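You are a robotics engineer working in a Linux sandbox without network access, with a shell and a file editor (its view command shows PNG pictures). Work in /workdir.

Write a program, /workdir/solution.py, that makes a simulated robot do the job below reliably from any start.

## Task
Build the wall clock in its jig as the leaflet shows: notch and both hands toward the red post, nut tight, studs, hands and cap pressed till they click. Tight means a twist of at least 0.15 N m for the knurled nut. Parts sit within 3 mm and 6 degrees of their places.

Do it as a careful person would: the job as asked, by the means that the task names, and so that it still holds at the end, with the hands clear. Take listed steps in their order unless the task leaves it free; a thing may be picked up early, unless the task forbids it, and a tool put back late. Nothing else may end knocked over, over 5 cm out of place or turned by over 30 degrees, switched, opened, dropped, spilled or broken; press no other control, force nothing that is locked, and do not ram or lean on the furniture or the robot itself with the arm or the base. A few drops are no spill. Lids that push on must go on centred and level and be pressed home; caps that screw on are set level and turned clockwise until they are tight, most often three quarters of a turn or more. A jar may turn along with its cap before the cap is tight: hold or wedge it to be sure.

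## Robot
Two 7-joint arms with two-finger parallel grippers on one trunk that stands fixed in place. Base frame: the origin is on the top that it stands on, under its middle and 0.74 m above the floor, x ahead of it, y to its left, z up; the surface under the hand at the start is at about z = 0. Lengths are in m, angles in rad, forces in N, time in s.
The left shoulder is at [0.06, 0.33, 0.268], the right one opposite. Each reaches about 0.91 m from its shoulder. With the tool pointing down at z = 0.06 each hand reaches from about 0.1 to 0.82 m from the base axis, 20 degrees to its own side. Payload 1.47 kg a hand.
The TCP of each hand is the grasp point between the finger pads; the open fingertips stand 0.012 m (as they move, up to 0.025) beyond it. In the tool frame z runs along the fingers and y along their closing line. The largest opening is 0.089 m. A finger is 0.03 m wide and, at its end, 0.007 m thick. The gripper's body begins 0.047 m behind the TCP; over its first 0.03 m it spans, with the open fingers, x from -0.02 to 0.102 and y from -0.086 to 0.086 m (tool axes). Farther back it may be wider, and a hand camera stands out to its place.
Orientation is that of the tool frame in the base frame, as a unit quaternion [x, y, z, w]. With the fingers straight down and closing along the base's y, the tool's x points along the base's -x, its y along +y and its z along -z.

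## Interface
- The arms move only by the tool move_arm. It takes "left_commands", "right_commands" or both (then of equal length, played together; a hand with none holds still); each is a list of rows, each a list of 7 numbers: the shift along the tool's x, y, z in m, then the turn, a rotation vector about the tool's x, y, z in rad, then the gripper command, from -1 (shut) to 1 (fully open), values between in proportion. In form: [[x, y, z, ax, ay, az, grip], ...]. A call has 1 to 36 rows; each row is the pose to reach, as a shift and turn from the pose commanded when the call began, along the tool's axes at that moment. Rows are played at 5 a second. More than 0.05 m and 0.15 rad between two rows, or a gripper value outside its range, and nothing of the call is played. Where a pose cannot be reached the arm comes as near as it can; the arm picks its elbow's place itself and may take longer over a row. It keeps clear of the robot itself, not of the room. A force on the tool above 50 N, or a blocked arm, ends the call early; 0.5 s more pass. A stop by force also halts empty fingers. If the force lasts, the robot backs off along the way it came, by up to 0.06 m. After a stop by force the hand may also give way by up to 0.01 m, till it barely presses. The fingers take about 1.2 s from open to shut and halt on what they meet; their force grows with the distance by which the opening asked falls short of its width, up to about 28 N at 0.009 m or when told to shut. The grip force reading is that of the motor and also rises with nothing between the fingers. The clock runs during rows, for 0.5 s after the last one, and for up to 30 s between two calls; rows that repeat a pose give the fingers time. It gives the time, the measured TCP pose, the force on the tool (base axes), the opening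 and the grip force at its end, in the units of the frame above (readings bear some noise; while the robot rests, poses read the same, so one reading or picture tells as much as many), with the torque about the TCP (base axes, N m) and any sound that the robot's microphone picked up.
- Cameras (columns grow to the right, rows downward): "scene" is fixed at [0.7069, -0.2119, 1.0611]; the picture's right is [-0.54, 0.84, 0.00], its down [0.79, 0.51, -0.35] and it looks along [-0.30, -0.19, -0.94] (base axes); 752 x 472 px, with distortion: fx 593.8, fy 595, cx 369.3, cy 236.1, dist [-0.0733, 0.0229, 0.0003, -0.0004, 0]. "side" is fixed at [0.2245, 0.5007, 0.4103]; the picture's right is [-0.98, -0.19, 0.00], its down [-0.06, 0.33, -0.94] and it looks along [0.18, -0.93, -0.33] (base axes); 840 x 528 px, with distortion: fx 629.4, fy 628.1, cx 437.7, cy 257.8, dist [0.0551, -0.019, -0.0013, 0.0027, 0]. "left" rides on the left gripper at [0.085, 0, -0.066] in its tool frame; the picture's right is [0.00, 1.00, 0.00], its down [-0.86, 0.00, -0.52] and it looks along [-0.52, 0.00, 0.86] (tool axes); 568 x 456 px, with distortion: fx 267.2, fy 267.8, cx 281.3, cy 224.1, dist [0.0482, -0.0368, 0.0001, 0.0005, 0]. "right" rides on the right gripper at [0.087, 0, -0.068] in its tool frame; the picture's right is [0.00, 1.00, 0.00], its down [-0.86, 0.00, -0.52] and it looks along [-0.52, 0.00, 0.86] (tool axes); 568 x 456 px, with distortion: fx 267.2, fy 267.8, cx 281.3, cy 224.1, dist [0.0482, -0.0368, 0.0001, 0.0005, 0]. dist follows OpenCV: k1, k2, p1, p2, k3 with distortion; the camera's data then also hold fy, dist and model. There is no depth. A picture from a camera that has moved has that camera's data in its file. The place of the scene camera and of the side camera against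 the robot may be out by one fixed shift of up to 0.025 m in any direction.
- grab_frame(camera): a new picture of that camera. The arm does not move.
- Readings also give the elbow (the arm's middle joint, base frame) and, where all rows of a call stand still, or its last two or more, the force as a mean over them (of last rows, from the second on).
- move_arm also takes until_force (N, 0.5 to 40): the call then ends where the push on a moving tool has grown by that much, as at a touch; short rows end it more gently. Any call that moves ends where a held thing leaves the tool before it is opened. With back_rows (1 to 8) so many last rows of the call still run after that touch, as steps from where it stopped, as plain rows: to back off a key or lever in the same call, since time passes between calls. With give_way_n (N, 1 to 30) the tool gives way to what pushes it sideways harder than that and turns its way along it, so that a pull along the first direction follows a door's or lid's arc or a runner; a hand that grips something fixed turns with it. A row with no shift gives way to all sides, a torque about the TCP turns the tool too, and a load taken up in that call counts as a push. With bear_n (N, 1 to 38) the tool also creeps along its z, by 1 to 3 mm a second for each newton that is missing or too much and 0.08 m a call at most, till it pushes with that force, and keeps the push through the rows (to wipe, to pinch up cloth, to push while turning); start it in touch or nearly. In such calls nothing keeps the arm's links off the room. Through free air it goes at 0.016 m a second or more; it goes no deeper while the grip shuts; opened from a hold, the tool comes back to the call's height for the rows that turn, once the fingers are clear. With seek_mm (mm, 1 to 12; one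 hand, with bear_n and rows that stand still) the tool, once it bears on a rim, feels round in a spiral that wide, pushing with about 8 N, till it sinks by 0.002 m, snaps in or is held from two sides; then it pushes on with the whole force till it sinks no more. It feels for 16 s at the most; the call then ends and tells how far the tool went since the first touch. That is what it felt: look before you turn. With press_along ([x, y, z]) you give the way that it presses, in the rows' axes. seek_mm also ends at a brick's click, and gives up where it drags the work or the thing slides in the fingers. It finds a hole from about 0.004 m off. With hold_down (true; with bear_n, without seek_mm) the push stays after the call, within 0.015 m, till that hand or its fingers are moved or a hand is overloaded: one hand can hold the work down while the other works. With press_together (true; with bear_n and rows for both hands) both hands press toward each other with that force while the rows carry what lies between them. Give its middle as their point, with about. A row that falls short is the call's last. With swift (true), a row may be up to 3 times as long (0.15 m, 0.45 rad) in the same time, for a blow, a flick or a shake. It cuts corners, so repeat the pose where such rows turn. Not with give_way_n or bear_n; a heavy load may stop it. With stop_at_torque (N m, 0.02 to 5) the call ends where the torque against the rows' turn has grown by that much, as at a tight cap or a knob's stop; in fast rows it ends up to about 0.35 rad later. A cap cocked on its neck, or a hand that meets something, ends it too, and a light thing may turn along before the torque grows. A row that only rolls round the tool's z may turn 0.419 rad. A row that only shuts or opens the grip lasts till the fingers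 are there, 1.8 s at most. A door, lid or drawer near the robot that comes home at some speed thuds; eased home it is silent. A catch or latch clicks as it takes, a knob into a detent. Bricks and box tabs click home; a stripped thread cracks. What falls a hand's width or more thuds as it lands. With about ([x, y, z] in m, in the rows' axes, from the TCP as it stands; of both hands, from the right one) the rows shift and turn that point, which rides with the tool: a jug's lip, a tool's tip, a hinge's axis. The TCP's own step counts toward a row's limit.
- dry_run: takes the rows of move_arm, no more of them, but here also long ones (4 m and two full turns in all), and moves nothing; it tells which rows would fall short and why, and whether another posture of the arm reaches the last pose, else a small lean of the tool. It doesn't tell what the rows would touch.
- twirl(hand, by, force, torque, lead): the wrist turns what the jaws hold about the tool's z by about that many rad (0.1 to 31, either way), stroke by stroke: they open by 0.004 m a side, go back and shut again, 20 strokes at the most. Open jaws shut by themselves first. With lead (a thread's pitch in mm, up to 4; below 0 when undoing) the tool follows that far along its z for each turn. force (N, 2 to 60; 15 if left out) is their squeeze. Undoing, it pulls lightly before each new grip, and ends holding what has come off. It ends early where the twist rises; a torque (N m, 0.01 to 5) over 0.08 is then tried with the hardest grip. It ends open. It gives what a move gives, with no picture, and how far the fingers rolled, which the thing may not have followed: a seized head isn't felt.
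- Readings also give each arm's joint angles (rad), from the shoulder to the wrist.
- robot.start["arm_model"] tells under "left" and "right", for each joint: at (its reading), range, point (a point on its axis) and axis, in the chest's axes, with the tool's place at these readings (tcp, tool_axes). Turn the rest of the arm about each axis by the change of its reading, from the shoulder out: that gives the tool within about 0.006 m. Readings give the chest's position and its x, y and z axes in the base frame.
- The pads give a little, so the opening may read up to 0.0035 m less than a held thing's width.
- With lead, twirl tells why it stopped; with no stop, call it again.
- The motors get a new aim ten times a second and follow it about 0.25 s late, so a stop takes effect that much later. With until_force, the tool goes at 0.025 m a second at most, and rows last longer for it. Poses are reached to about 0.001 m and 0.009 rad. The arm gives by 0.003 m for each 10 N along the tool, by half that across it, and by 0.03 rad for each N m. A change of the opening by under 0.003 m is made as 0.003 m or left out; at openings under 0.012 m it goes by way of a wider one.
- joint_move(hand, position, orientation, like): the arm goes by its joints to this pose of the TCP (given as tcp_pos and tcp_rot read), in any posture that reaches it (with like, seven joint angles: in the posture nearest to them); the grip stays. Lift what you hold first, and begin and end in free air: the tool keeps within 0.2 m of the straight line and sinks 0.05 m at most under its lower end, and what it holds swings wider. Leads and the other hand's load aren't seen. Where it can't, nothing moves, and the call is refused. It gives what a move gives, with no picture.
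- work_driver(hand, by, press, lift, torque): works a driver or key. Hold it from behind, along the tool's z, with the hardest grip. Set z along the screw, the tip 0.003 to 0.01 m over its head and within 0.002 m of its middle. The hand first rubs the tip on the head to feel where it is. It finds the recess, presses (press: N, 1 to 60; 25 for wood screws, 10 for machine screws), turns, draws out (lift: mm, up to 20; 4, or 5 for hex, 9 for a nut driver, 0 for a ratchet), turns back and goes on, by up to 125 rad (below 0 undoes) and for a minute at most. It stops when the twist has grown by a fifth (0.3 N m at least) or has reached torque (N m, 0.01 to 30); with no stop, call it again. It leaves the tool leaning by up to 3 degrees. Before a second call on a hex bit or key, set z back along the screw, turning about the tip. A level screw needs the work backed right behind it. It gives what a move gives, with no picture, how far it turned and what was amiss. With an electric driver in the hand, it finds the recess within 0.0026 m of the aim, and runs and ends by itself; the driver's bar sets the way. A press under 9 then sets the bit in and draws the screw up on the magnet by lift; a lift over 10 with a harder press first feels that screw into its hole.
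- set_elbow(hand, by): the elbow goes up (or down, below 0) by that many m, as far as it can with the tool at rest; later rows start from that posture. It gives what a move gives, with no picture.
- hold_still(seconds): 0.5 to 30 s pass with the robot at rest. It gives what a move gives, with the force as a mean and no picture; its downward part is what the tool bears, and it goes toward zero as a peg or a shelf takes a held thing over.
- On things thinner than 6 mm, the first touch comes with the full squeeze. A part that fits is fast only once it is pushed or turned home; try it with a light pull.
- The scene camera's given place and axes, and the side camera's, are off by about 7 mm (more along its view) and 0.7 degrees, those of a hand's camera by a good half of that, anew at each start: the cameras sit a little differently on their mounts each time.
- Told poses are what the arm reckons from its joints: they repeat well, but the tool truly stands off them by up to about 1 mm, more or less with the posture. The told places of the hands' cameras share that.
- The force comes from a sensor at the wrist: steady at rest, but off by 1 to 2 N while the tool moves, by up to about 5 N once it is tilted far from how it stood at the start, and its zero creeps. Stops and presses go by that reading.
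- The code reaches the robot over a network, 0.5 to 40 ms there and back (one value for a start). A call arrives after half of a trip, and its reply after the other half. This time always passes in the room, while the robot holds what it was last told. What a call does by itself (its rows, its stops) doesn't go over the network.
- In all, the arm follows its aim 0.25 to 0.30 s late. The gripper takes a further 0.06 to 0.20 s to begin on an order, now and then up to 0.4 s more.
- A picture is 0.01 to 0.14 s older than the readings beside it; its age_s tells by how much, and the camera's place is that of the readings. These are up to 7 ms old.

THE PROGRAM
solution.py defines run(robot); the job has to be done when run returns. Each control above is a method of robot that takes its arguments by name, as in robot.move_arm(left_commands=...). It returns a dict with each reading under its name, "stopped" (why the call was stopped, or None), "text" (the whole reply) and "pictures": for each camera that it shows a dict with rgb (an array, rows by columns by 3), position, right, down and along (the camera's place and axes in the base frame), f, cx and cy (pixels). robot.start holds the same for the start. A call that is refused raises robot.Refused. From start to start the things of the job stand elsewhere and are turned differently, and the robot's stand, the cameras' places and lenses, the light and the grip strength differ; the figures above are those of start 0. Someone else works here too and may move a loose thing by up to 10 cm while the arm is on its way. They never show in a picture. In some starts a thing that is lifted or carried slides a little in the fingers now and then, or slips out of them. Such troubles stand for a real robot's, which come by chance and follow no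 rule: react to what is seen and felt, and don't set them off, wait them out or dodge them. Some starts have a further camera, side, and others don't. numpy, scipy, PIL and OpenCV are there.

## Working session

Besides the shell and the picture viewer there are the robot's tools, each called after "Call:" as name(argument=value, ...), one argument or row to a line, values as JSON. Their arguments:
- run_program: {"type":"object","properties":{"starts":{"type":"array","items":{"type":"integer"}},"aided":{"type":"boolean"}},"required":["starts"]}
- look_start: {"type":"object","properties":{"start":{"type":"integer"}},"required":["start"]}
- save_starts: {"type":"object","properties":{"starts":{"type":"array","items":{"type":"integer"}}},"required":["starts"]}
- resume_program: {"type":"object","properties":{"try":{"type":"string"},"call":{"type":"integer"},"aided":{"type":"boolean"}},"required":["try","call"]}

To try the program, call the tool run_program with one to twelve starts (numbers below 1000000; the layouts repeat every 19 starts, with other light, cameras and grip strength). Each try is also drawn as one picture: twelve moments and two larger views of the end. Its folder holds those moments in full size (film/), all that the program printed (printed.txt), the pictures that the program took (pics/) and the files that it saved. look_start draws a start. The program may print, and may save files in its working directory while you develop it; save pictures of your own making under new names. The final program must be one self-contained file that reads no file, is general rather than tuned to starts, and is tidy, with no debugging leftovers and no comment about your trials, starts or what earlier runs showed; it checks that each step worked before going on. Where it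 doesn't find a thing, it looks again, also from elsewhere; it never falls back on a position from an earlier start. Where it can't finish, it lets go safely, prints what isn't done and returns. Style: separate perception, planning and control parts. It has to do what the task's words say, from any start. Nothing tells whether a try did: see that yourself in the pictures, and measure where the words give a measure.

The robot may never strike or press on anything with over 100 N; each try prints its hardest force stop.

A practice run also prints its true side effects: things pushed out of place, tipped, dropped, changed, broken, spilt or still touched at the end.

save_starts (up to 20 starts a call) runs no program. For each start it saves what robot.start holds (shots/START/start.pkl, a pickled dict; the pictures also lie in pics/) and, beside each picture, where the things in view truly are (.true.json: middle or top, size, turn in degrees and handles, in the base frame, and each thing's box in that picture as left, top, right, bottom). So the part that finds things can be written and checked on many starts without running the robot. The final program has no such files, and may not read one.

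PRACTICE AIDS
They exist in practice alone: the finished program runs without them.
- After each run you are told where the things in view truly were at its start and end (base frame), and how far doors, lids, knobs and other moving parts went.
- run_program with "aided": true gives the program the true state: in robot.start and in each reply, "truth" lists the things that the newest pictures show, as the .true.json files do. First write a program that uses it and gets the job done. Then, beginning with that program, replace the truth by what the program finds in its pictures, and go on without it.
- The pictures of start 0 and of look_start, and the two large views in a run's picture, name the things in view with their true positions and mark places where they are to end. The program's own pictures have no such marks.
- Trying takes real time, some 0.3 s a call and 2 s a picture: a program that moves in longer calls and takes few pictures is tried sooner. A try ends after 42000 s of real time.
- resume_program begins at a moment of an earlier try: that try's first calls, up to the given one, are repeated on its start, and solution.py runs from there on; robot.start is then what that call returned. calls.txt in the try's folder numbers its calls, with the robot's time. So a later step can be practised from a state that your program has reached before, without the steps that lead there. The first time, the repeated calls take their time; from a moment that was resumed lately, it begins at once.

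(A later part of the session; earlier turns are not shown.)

```bash
cd /workdir && wc -l src/*.py
```

```text
   174 src/00_head.py
   207 src/10_models.py
   344 src/20_perception.py
   202 src/22_silhouettes.py
   275 src/24_search.py
   224 src/30_planning.py
   194 src/32_bench.py
   260 src/34_grasps.py
   187 src/40_control.py
   264 src/45_rig.py
   282 src/47_scout.py
   601 src/50_job.py
    45 src/60_debug.py
  3259 total
```

```bash
cd /workdir && cat src/50_job.py
```

```text
# ======================================================================================================================
# The job
# ======================================================================================================================

def find_jig(arms, pictures):
    """A first guess at the jig's pose. Where it doesn't show, the hands go up, turn and look again."""
    for _ in range(5):
        found = []
        for camera, picture in pictures.items():
            view = View(picture, tool=arms[camera].pose if camera in arms else None)
            score, pose = search([view], JIG_MARKS, (-0.1, -0.85), (0.9, 0.85), np.arange(36) * np.pi / 18)[0]
            found.append((score + 0.2 * (camera in arms and score > 0.6), pose, view))
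        score, pose, view = max(found, key=lambda result: result[0])
        log('jig', score, pose[:2, 3], np.degrees(yaw_of(pose)))  #DBG
        if score > 0.6:
            turns = np.radians(np.arange(-9, 10))
            return search([view], JIG_MARKS, (-0.02, -0.02), (0.02, 0.02), turns, pose, 0.002)[0][1]
        for arm in arms.values():
            outward = np.sign(arm.kinematics.shoulder[1])
            arm.move(turned(shifted(arm.aim, 0.03 * Z), arm.aim[:3, 3], 0.6 * outward * Z), until_force=8)
            arm.wait()
        pictures = {camera: arms["left"].picture(camera) for camera in pictures}
    raise Trouble("the jig was not found")


def park(idle, working, bench):
    """Takes the idle arm out of the way and enters it on the bench's map."""
    shoulder = idle.kinematics.shoulder
    centres, radii = working.kinematics.balls(working.posture, gripper_balls(FULL_OPENING)[-12:])
    bench.other_arm = [Ball(centre, radius + 0.02) for centre, radius in zip(centres[0], radii)]
    bench.other_arm.append(Box.spanning(bench.jig, (0.41, -2, 0), (1, 2, 2)))  # the jig's turn is not yet well known
    poses = [hand_down(shoulder * (1, 1, 0) + 0.21 * heading(yaw) + 0.55 * Z, yaw + np.pi + turn)
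             for yaw in np.radians(np.arange(-90, 91, 10)) for turn in (-0.8, 0.0, 0.8)]
    gaps = np.array([np.linalg.norm(pose[:3, 3] - place(bench.jig, (0, -0.25, 0.3))) for pose in poses])
    Rig(idle, bench).go([[pose] for pose in poses], 0.02, 3 * np.maximum(0.65 - gaps, 0))
    centres, radii = idle.kinematics.balls(idle.posture, np.array([(0, 0, z, 0.11) for z in (-0.05, -0.15, -0.25)]))
    bench.other_arm = [Ball(*ball) for ball in zip(centres[0], radii)] + [Column(shoulder, 0.1, 0, 0.37)]
    working.reply = idle.reply


class Job:
    """The steps of the leaflet. Each raises Trouble if it has not worked, and may then be tried again."""

    HOVER = SHAFT_TIP + 0.022  # height of a part's underside while it is lined up with the shaft
    TIGHT = 0.22  # N m
    ATTEMPTS = 6

    def __init__(self, robot):
        self.robot = robot
        self.arm = self.bench = self.rig = self.scout = None
        self.due = None  # the part that is on its way to the shaft
        self.entry = None  # the hole into which the level hand has last set a stud
        self.faults = []

    def steps(self):
        return [("finding the jig and the parts", self.get_bearings),
                ("making room", self.make_room),
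                ("measuring the shaft", lambda: self.scout.sight_shaft(MOVEMENT_TOP + 0.003)),
                ("the hanger", lambda: self.mount_flat(HANGER)),
                ("the rubber washer", lambda: self.mount_flat(RUBBER)),
                ("the clock face", self.mount_face),
                ("the brass washer", lambda: self.mount_flat(BRASS)),
                ("putting the nut on", lambda: self.lay_on(NUT)),
                ("tightening the nut", self.tighten_nut),
                *[(f"hour stud {number}", partial(self.mount_stud, number)) for number in range(1, 5)],
                ("the hour hand", lambda: self.mount_hand(HOUR)),
                ("the minute hand", lambda: self.mount_hand(MINUTE)),
                ("the cap", self.mount_cap)]

    # Preparing

    def get_bearings(self):
        """Finds the jig, picks the arm that works, calibrates its camera and finds the other things."""
        if self.arm is None:
            arms = {side: Arm(self.robot, side) for side in ("left", "right")}
            self.bench = bench = Bench(find_jig(arms, self.robot.start["pictures"]))
            self.arm, idle = sorted(arms.values(), key=lambda arm: np.linalg.norm(arm.kinematics.shoulder - bench.jig[:3, 3]))
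            self.rig = Rig(self.arm, bench)
            self.scout = Scout(self.rig)
            _watch_over(self)  #DBG
            park(idle, self.arm, bench)
            self.arm.set_opening(0.03)
        self.scout.take_stock(self.scout.calibrate())

    def make_room(self):
        """Moves the loose parts away that the hand would run into, or that the mounted face would cover."""
        bench = self.bench
        pinch = self.choose_pinch()
        passes = [(tool, Pinch.OPENING) for tool in pinch.chain(bench.face, bench.face_seat)]
        passes += [(grasp.tool, grasp.width + grasp.gap) for part, pose in bench.waiting.items()
                   for grasp in part_grasps(part, pose, bench.things(part))[:2]]
        bench.reserve(passes)
        tries = {}
        for _ in range(30):
            items = [item for item in bench.loose if bench.in_the_way(item) and tries.get(item, 0) < 6]
            if not items:
                return
            item = min(items, key=lambda item: tries.get(item, 0))
            tries[item] = tries.get(item, 0) + 1
            try:
                if self.still_there(item) and bench.in_the_way(item):
                    self.lay_aside(item)
            except Trouble:
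                log('TROUBLE making room')  #DBG
                self.recover()

    def choose_pinch(self):
        """The best way to take the face to the jig. If there is none, the face is first turned on its stand."""
        rig, bench = self.rig, self.bench

        def rate(chains):
            return rig.rate(chains, 0.002, Pinch.OPENING, bench.room() + bench.things(bench.face) + bench.other_arm)[0]

        pinches = [Pinch(angle, side) for angle in np.radians(np.arange(20, 341, 5)) for side in (1, -1)]
        reachable = np.isfinite(rate([pinch.ending(bench.face_seat) for pinch in pinches]))
        pinches = [pinches[index] for index in np.flatnonzero(reachable)]
        for _ in range(4):
            self.scout.measure_face()
            chains = [pinch.chain(bench.face, bench.face_seat) for pinch in pinches]
            costs = rate(chains)
            if np.isfinite(costs).any():
                costs += [2.0 * bench.crowding(chain, Pinch.OPENING) for chain in chains]
                log('pinch', np.degrees(pinches[np.argmin(costs)].angle), pinches[np.argmin(costs)].side, np.sort(costs)[:5])  #DBG
                return pinches[np.argmin(costs)]
            turns = np.radians([20, -20, 30, -30, 40, -40, 55, -55, 75, -75, 110, -110, 150, -150])
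            counts = np.array([np.isfinite(rate([pinch.chain(bench.face @ flat_pose(0, 0, turn), bench.face_seat)
                                                 for pinch in pinches])).sum() for turn in turns])
            log('turn', counts)  #DBG
            if not counts.any():
                break
            self.turn_face([np.clip(turns[index], -1, 1) for index in np.argsort(np.abs(turns) - counts) if counts[index]])
        raise Trouble("the arm cannot take the face by its rim")

    def turn_face(self, angles):
        """Turns the face on its stand, with a finger in its notch, by one of these angles, earlier ones first."""
        arm, face = self.arm, self.bench.face
        arm.set_opening(0.05)
        ways = list(itertools.product(angles, (1, -1), (0, np.pi), (0.0, 0.3, -0.3)))
        chains = [[notch_hook(face, share * angle, height, *way) for share, height in ((0, 0.02), (0.5, 0.007), (1, 0.007))]
                  for angle, *way in ways]
        bias = np.array([0.3 * angles.index(angle) + 8 * abs(lean) for angle, _, _, lean in ways])
        angle, *way = ways[self.rig.reach(chains, "the notch of the face", margin=0.002, bias=bias)]
        arm.move(notch_hook(face, 0, 0.004, *way), until_force=5)
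        if arm.move(notch_hook(face, 0, -0.007, *way), stride=0.002, until_force=3):
            arm.play([notch_hook(face, share * angle, -0.007, *way) for share in np.linspace(0, 1, 18)[1:]])
        arm.shift(0.035 * Z)

    # Loose parts

    def still_there(self, item):
        """Measures a loose part; if it has gone, finds it again and tells that it had."""
        if self.scout.confirm(item):
            return True
        self.scout.look_for(item.body, item.centre)
        return False

    def take_item(self, item, grasps, margin, bias=0.0):
        """Takes a loose part in the best of the grasps and tells whether the arm could reach any."""
        rig, bench = self.rig, self.bench
        approached = rig.approach(grasps, item, margin, bias)
        if approached is None:
            return False
        index, views = approached
        pose, mismatch = relocate_item(views, item, rig.screens() + bench.neighbours(item)) or (item.pose, 0.0)
        log('relocate', mm((pose - item.pose)[:3, 3]), np.degrees(turn_of(pose @ inverse(item.pose))), mismatch)  #DBG
        _tell(rig, item.body, pose)  #DBG
        if mismatch > 1.5 * MISMATCH_LIMIT:
            raise Trouble(f"the {item.body.name} has moved")
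        try:
            rig.take(grasps[index].following(item.pose, pose), item.body, pose)
        finally:
            if rig.has_taken:
                bench.loose.remove(item)
        return True

    def lay_aside(self, item):
        """Puts a loose part down at an open spot, in the way in which it has to be taken to be mounted."""
        bench = self.bench
        solids = bench.obstacles(item) + self.arm.planner.no_hand_zone
        grasps = [grasp for gap in (0.008, 0.004, 0.002) for grasp in shifting_grasps(item, bench.level_under(item), gap, solids)]
        if not self.take_item(item, grasps, 0.0, 0.6 * righting_costs(grasps, item.body, item.pose)):
            raise Trouble(f"the fingers cannot get at a {item.body.name}")
        self.put_away()

    def put_away(self):
        """Sets what the hand holds down at an open spot, turned toward the way in which it can be mounted."""
        rig, bench, thing, held = self.rig, self.bench, self.rig.load.thing, self.rig.load.held
        rig.rise(0.06)
        spots = bench.free_spots(rig.load_pose[:3, 3], self.arm.kinematics.shoulder)[:40:4]
        ways = setting_down(thing, held)
        options = [(flat_pose(*spot[:2], yaw) @ tool, rank + 0.1 * order) for order, spot in enumerate(spots) for yaw in ALL_ROUND[::2]
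                   for rank, (_, tool) in enumerate(ways)]
        tools, bias = map(np.array, zip(*options))
        if isinstance(thing, Body):
            later = rig.rate([regrasp(thing, tool @ held).chain() for tool in tools], 0.0, thing.width + 0.011)[0]
            bench.loose.append(Item(thing, rig.set_down(tools, bias=np.minimum(later, 12) + bias)))
        else:
            pose = rig.set_down(tools, bias=bias)
            rig.rise(0.06)
            self.scout.look_for(thing, pose[:3, 3])

    def fetch(self, body):
        """Gets a loose part into the hand, in a grasp in which it can be mounted."""
        bench = self.bench
        for _ in range(5):
            if not any(item.body is body for item in bench.loose):
                self.scout.look_for(body)
            item = max((item for item in bench.loose if item.body is body), key=bench.readiness)
            item.attempts += 1
            if not self.still_there(item):
                continue
            if self.take_item(item, mounting_grasps(item, bench.level_under(item)), 0.002):
                self.rig.rise(0.06)
                return
            self.lay_aside(item)
        raise Trouble(f"no {body.name} could be taken")

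    # Parts that go on the shaft

    def take_part(self, part):
        """Gets a flat part into the hand, and tells whether it can be mounted in that grasp."""
        rig, bench = self.rig, self.bench
        if part not in bench.waiting:
            self.scout.look_for(part)
        guess = bench.waiting[part]
        astray = bool(np.abs(guess - bench.board @ flat_pose(*part.slot, RIDGE_TOP))[:3, 3].max() > 0.003)
        grasps = part_grasps(part, guess, bench.obstacles(part), astray)
        later = np.array([min(rig.rate(self.shaft_chains(part, inverse(grasp.tool) @ guess)[::3], 0.0, grasp.width)[0]) for grasp in grasps])
        costs = np.minimum(later, 20 + righting_costs(grasps, part, guess) if astray else np.inf)
        approached = rig.approach(grasps, part, -0.001, costs)
        if approached is None:
            if astray:
                del bench.waiting[part]
            raise Trouble(f"the arm found no way to the {part.name}")
        index, views = approached
        spreads = (0.003, 0.003, 0.001, 1e-6, 1e-6, 0.04 if part.blade else 1e-6)
        pose, support = fit_outline(views, part_outline(part, guess[2, 2] < 0), guess, (), spreads, 7)
        log('part', part.name, mm(place(inverse(guess), pose[:3, 3])), np.degrees(yaw_of(inverse(guess) @ pose)), support, 'lean', np.degrees(np.arccos(-grasps[index].tool[2, 2])), 'cost', grasps[index].cost, later[index])  #DBG
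        _tell(rig, part, pose)  #DBG
        if support < (0.4 if astray else 0.5):
            rig.rise(guess[2, 3] + 0.08)
            self.scout.track(part)
            raise Trouble(f"the {part.name} has moved")
        if bench.dial is None:
            self.scout.align_scene_camera()
        try:
            rig.take(grasps[index].following(guess, pose), part, pose, squeeze=0.0185 if part is RUBBER else 0.0)
        finally:
            if rig.has_taken:
                del bench.waiting[part]
        rig.rise(max(0.07, guess[2, 3] + 0.045))
        return np.isfinite(later[index])

    def shaft_chains(self, part, held):
        """The ways for the tool to bring a part, held like this, down over the shaft."""
        return [[self.bench.shaft @ flat_pose(0, 0, turn, z) @ inverse(held) for z in (self.HOVER, SHAFT_TIP + 0.008)]
                for turn in ([0.0] if part.blade else ALL_ROUND)]

    def thread(self, part):
        """Lowers the part in the hand over the shaft, and gives the wrist's reading from before it touched."""
        rig, bench = self.rig, self.bench
        turn = ALL_ROUND[rig.reach(self.shaft_chains(part, rig.load.held), "the shaft", margin=0.002)]
        rig.check_load(look=part is RUBBER)
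        search = HoleSearch(shaft_barriers(part.hole, part.seat), (0.0005, 0.0005, 0.0), 0.0012 if part is CAP else 0.0025)
        self.arm.wait(0.5)
        unloaded = self.arm.wrench
        rig.insert(bench.shaft @ flat_pose(0, 0, turn, part.seat), search, SHAFT_TIP + 0.003, doubt=0.0013 * (part is not HANGER))
        return unloaded

    def aim_hand(self):
        """Turns the held clock hand about the shaft until it is seen to point straight; tells whether it does."""
< truncated lines 274-311 >
....get(part, part), self.bench.shaft[:3, 3]
        raise Trouble(f"the {part.name} does not lie on its seat")

    def mount_flat(self, part):
        self.lay_on(part)
        if abs(self.straighten(part, np.radians(2.5))) > SKEW_LIMIT:
            raise Trouble(f"the {part.name} does not point to the red post")

    def straighten(self, part, wanted):
        """Turns a part that lies loose on the shaft toward the red post, and tells by how much it is still off."""
        for _ in range(3):
            error = self.check_on_shaft(part)
            if abs(error) < wanted:
                return error
            self.turn_on_shaft(part, error)
        return self.check_on_shaft(part)

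    def turn_on_shaft(self, part, error):
        """Takes hold of a part that lies askew on its seat, and turns it straight."""
        rig, arm, seat = self.rig, self.arm, self.bench.seat(part)
        hub = make_pose((part.grips[0], 0, max(part.tips, 0.0) + 0.002))
        ways = [[seat @ flat_pose(0, 0, turn) @ hub @ fingers_at(np.zeros(3), yaw) for turn in (error, 0.0)] for yaw in (0, np.pi)]
        arm.set_opening(2 * part.radius + 0.008)
        askew, straight = ways[rig.reach([[shifted(way[0], 0.05 * Z)] for way in ways], f"the {part.name}")]
        arm.settle(shifted(askew, 0.025 * Z), 0.005 * Z, 0.0004)
        arm.touch(-0.025 * Z, stride=0.002)
        arm.set_opening(0)
        arm.move(shifted(straight, (arm.aim - askew)[2, 3] * Z), swing=0.05, about=place(inverse(askew), seat[:3, 3]), stop_at_torque=0.15)
        arm.set_opening(2 * part.radius + 0.006)

    def mount_face(self):
        self.due = FACE
        if self.bench.dial is None:
            self.lay_face()
        self.check_face()

    def lay_face(self):
        """Takes the face off its stand by the rim and lowers it over the shaft and the red post."""
        rig, arm, bench = self.rig, self.arm, self.bench
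        pinch = self.choose_pinch()
        self.scout.align_scene_camera()
        face, seat = bench.face, bench.face_seat
        arm.set_opening(Pinch.OPENING)
        chain = pinch.chain(face, seat)
        rig.reach([chain], "the rim of the face", margin=0.002, solids=bench.obstacles(face))
        arm.move(pinch.scoop(face, 0), stride=0.003, until_force=4)
        if np.linalg.norm((arm.pose - pinch.scoop(face, 0))[:3, 3]) > 0.005:
            arm.move(chain[0])
            raise Trouble("the fingers ran into the rim of the face")
        arm.play([pinch.scoop(face, share) for share in np.linspace(0, 1, 13)[1:]])
        arm.set_opening(0)
        arm.wait(0.5)
        if not 0.002 < arm.opening < 0.008:
            arm.set_opening(Pinch.OPENING)
            arm.play([pinch.scoop(face, share) for share in np.linspace(1, 0, 13)[1:]])
            arm.move(chain[0])
            raise Trouble("the fingers missed the rim of the face")
        arm.lost_load = False
        rig.load = Load(FACE, inverse(pinch.tool(np.eye(4))) @ make_pose(-FACE_THICKNESS * Z), arm.opening, arm.pose)
        arm.move(chain[3], stride=0.012, swing=0.04)
        rig.check_load()
        arm.move(chain[5], stride=0.02, swing=0.06, about=rig.load.held[:3, 3])
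        rig.check_load()
        self.scout.sight_held_face()
        post = (RED_POST_TOP + 0.001, RED_POST[0], NOTCH_HALF_WIDTH - RED_POST_RADIUS)
        barriers = shaft_barriers(FACE.hole, FACE.seat) + [post]
        rig.insert(seat, HoleSearch(barriers, (0.0008, 0.0008, 0.007), 0.0115), SHAFT_TIP + 0.004, force=1.5, tries=16)
        rig.release()
        arm.move(arm.aim @ make_pose(-0.026 * Z), stride=0.005)
        arm.shift(0.07 * Z)
        bench.seat_face()

    def check_face(self):
        bench = self.bench
        dial, support = self.scout.measure_dial(self.rig.look_twice(bench.jig[:3, 3] + 0.11 * Z, 0.18, (1.3, 1.1)))
        _tell(self.rig, 'face', dial)  #DBG
        error = inverse(shifted(bench.face_seat, FACE_THICKNESS * Z)) @ dial
        if support < 0.5 or np.linalg.norm(error[:3, 3]) > 0.0035 or np.linalg.norm(turn_of(error)) > 0.05:
            raise Trouble("the face does not lie on its seat")
        bench.dial = flat_pose(*dial[:2, 3], yaw_of(dial), bench.dial[2, 3])

    def straddle_nut(self):
        """Brings the open fingers round the nut, just above the face; twirling lets the hand drift."""
        arm, point = self.arm, self.bench.shaft[:3, 3] + (self.bench.dial[2, 3] + 0.003) * Z
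        if arm.opening < NUT_BODY.width + 0.008:
            arm.set_opening(NUT_BODY.width + 0.012)
        tool = fingers_at(point, yaw_of(arm.pose))
        if np.linalg.norm((arm.pose - tool)[:3, 3]) > 0.01:
            tools = [fingers_at(point, yaw) for yaw in ALL_ROUND]
            chains = [[shifted(tool, 0.04 * Z), shifted(tool, 0.002 * Z)] for tool in tools]
            tool = tools[self.rig.reach(chains, "the nut", margin=0.001)]
        arm.move(tool, until_force=5)

    def tighten_nut(self):
        """Runs the nut down until the twist rises, and tries it once more with the wrist."""
        arm = self.arm
        self.lay_on(NUT)
        for _ in range(12):
            self.straddle_nut()
            arm.call("twirl", None, hand=arm.side, by=9, torque=self.TIGHT)
            if arm.reply["stopped"] and "twist" in arm.reply["stopped"]:
                arm.set_opening(0)
                arm.wait(0.5)
                gripped = abs(arm.opening - NUT_BODY.width) < 0.004
                before = arm.pose  #DBG
                twist = arm.line(arm.aim @ make_pose(turn=0.25 * Z), swing=0.015)
                stopped = arm.play(twist, stop_at_torque=0.19)["stopped"]
                log('nut check', gripped, stopped, np.degrees(turn_of(inverse(before) @ arm.pose)), arm.reading('wrist_torque'))  #DBG
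                arm.set_opening(NUT_BODY.width + 0.01)
                if gripped and stopped:
                    self.check_on_shaft(NUT)
                    self.check_face()
                    return
        self.check_on_shaft(NUT)
        raise Trouble("the nut did not get tight")

    def mount_hand(self, part):
        """A hand is pressed home while the fingers keep it straight; if it slides in them, it is pressed from above."""
        self.lay_on(part)
        if not self.has_clicked:
            self.straighten(part, np.radians(1.5))
            self.press_on_shaft(part, 0.008)
        if abs(self.check_on_shaft(part)) > SKEW_LIMIT:
            self.faults.append(f"the {part.name} does not point to the red post")

    def mount_cap(self):
        self.lay_on(CAP)
        self.press_on_shaft(CAP, 0.0)
        self.check_on_shaft(CAP)

    def press_on_shaft(self, part, opening):
        self.rig.rise(SHAFT_TIP + 0.015)
        top = self.bench.shaft[:3, 3] + (part.seat + part.height + 0.001) * Z
        tools = [hand_down(top + fingertip(opening) * Z, yaw) for yaw in yaw_of(self.arm.aim) + ALL_ROUND]
        if not self.click(f"the {part.name}", tools, opening, top):
            self.write_off(part)

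    @property
    def has_clicked(self):
        """Whether a click has been heard since the latest part was taken."""
        return self.arm.snaps > self.rig.snaps_at_take

    def click(self, name, tools, opening, point, share=0.0):
        """Presses a part until it clicks, unless it has clicked on its way in. Tells whether the fingers met it."""
        for more in (1.0, 1.2, 1.35):
            if not self.has_clicked and not self.rig.press_home(tools, opening, point, more * share):
                return False
        if not self.has_clicked:
            self.faults.append(f"{name} did not click")
            log('UNCLICKED', name)  #DBG
        return True

    # Studs. They lie on their sides, so a level hand sets them in; it reaches only some holes, and a hand
    # from above takes them on from there.

    def mount_stud(self, count):
        """Gets the studs in the face up to this count."""
        bench = self.bench
        if len(bench.studs) < count:
            self.enter_stud()
        else:
            self.check_stud()
        if bench.studs[-1] == self.entry and count < 4:
            self.move_stud()
        self.press_stud(bench.studs[-1])
        self.rig.view(); _tell(self.rig, STUD_BODY, bench.hole(bench.studs[-1]))  #DBG

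    def enter_stud(self):
        """Sets a loose stud into the open hole that a level hand reaches best."""
        rig, bench = self.rig, self.bench
        self.fetch(STUD_BODY)
        held = rig.load.held
        rig.load.held = held @ flat_pose(0, 0, np.pi * (held[2, 0] > 0))
        rig.view(); _tell(rig, STUD_BODY, rig.load_pose)  #DBG
        ways = list(itertools.product(bench.open_holes, np.radians(np.arange(-60, 61, 12))))
        chains = [[bench.hole(*way) @ make_pose((back, 0, height)) @ inverse(rig.load.held)
                   for back, height in ((0.03, 0.022), (0, 0.02), (0, 0.004))] for way in ways]
        self.entry, turn = ways[rig.reach(chains, "a hole for a stud", margin=0.001, solids=bench.obstacles(spare=0.025))]
        dial, support = self.scout.measure_dial([rig.view()])
        _tell(rig, STUD_BODY, rig.load_pose)  #DBG
        shift = place(dial, STUD_HOLES[self.entry]) - bench.hole(self.entry)[:3, 3] if support > 0.5 else np.zeros(3)
        self.arm.move(shifted(bench.hole(self.entry, turn), 0.017 * Z) @ inverse(rig.load.held))
        self.set_stud(self.entry, shifted(bench.hole(self.entry, turn), shift), 0.0006)

    def press_stud(self, index):
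        """The studs lie beyond the posts that bear the face, so one finger holds it down while the other presses."""
        height, span = STUD_BODY.height + 0.0008, FULL_OPENING + FINGER_THICKNESS
        top = self.bench.hole(index) @ make_pose(height * Z)
        chords = [top @ flat_pose(0, 0, skew) @ make_pose(turn=-height / span * Y) for skew in (-0.44, 0.44)]
        tools = [chord @ hand_down((-FULL_OPENING / 2 - 0.001, 0, fingertip(FULL_OPENING)), side * np.pi / 2)
                 for chord in chords for side in (1, -1)]
        if not self.click(f"the stud at {3 * (4 - index)} o'clock", tools, FULL_OPENING, top[:3, 3], 0.52):
            raise Trouble("the fingers did not meet the stud")

    def set_stud(self, index, seat, spread):
        search = HoleSearch([(seat[2, 3] + STUD_PIN, 0.0, 0.0008)], (spread, spread, 0.0))
        self.rig.insert(seat, search, seat[2, 3] + STUD_PIN + 0.003, doubt=STUD_PIN)
        self.rig.release()
        self.bench.studs.append(index)
        self.arm.shift(0.03 * Z)
        self.check_stud()

    def check_stud(self):
        """Makes sure by sight that the latest stud stands in its hole; if not, it has to be searched for."""
        bench = self.bench
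        if not self.scout.sees_stud(bench.studs[-1]):
            self.rig.dropped = STUD_BODY, bench.hole(bench.studs.pop())[:3, 3]
            raise Trouble("a stud did not stay in its hole")

    def move_stud(self):
        """Takes the latest stud from above out of its hole and sets it into another."""
        rig, arm, bench = self.rig, self.arm, self.bench
        source, target = bench.studs[-1], bench.open_holes[0]
        pose, way = shifted(bench.hole(source), 0.001 * Z), (bench.hole(target) - bench.hole(source))[:3, 3]
        grasps = [Grasp(fingers_at(pose[:3, 3] + 0.002 * Z, yaw), STUD_BODY.width, 0.012, spare=None) for yaw in ALL_ROUND + yaw_of(pose)]
        arm.set_opening(grasps[0].width + grasps[0].gap)
        chains = [[grasp.back(0.04), shifted(grasp.back(0.045), way), shifted(grasp.back(0.001), way)] for grasp in grasps]
        grasp = grasps[rig.reach(chains, "a stud in the face", margin=0.001)]
        rig.view(); _tell(rig, STUD_BODY, pose)  #DBG
        try:
            rig.take(grasp, STUD_BODY, pose)
        finally:
            if rig.has_taken:
                bench.studs.pop()
        rig.rise(SHAFT_TIP + 0.016)
        arm.shift(way)
        rig.check_load()
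        self.set_stud(target, shifted(pose, way - 0.001 * Z), 0.0004)

    # The whole

    def retrieve(self, thing, point):
        """Finds what has been lost at a point; a part that was lost over the shaft may have fallen into place."""
        bench, part = self.bench, self.due
        if thing is BODIES.get(part, part) and np.linalg.norm((point - bench.shaft[:3, 3])[:2]) < 0.015:
            if part is FACE:
                bench.seat_face()
                return
            error, support = self.scout.measure_seated(part)
            if support > 0.55 and np.linalg.norm(error[:2, 3]) < 0.006 and error[2, 3] > -0.0012:
                bench.stack.append(part)
                return
        if isinstance(thing, Body):
            self.scout.missing.append(thing)
        if thing is not FACE:
            self.scout.look_for(thing, point)

    def recover(self):
        """After a step has failed: finds what has been dropped, puts down what the hand holds and lifts it clear."""
        rig = self.rig
        if rig is None:
            return
        rig.rise(SHAFT_TIP + 0.025)
        if rig.dropped is not None:
            (thing, point), rig.dropped = rig.dropped, None
            log('DROPPED', thing.name, 'at', mm(place(inverse(self.bench.jig), point)))  #DBG
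            self.arm.wait(2); self.arm.set_opening(0.03); rig.look_twice(point * (1, 1, 0) + 0.04 * Z, 0.24, (1.35, 1.1)); _tell(rig, thing, make_pose(point))  #DBG
            self.retrieve(thing, point)
        if rig.load is not None and isinstance(rig.load.thing, Body):
            self.put_away()
        elif rig.load is not None:
            part, pose = rig.load.thing, rig.set_down([rig.load.origin])
            if part is not FACE:
                self.bench.waiting[part] = pose
        rig.rise(SHAFT_TIP + 0.025)

    def build(self):
        """Does the steps in turn, and tells what is not done."""
        steps = self.steps()
        for number, (name, step) in enumerate(steps):
            if number < _LOG.get('from', 0): continue  #DBG
            _save(self, number, name)  #DBG
            for attempt in range(1, self.ATTEMPTS + 1):
                try:
                    step()
                    break
                except Exception as trouble:  # whatever went wrong, the hand has to let go safely
                    log('TROUBLE', name, trouble, '' if isinstance(trouble, Trouble) else traceback.format_exc())  #DBG
                    if _LOG.get('strict'): raise  #DBG
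                    with suppress(Trouble, self.robot.Refused):
                        self.recover()
                    if attempt == 5 and number > 0 and name != 'the clock face': log('SKIPPED', name); print('SKIPPED', name, trouble); break  #DBG
                    if attempt == self.ATTEMPTS:
                        return self.faults + [f"{name}: {trouble}"] + [later for later, _ in steps[number + 1:]]
        self.rig.rise(0.2)
        return self.faults


def run(robot):
    for shortfall in Job(robot).build():
        print("Not done:", shortfall)
```

```bash
cd /workdir && sed -n 270,315p src/50_job.py
```

```text
        return unloaded

    def aim_hand(self):
        """Turns the held clock hand about the shaft until it is seen to point straight; tells whether it does."""
        rig, arm = self.rig, self.arm
        for _ in range(3):
            if not self.scout.sight_held_hand():
                return False
            skew = yaw_of(inverse(self.bench.shaft) @ rig.load_pose)
            if abs(skew) < np.radians(1.5):
                return True
            arm.move(turned(arm.aim, rig.load_pose[:3, 3], -skew * Z), swing=0.04, rest=1)
        return False

    def lay_on(self, part):
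        """Brings a part onto the shaft, unless it is there already."""
        self.due = part
        if part not in self.bench.stack:
            if part in BODIES:
                self.fetch(BODIES[part])
            elif not self.take_part(part):
                self.put_away()
                raise Trouble(f"the {part.name} had to be turned first")
            unloaded = self.thread(part)
            if part in (HOUR, MINUTE) and self.aim_hand():
                self.arm.press(unloaded, 0.0035)
            self.rig.release(0.012 if part is NUT else 0.006)
            self.bench.stack.append(part)

    def check_on_shaft(self, part):
        """Makes sure by sight that a part lies on its seat, and tells by how much it is turned there."""
        self.rig.rise(SHAFT_TIP + 0.015)
        error, support = self.scout.measure_seated(part)
        seen = support > 0.3 and np.linalg.norm(error[:2, 3]) < 0.006
        if not seen and not self.has_clicked:
            self.write_off(part)
        return yaw_of(error) if seen else 0.0

    def write_off(self, part):
        """A part that is not on the shaft after all has to be searched for."""
        self.bench.stack.remove(part)
        self.rig.dropped = BODIES.get(part, part), self.bench.shaft[:3, 3]
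        raise Trouble(f"the {part.name} does not lie on its seat")

    def mount_flat(self, part):
        self.lay_on(part)
```

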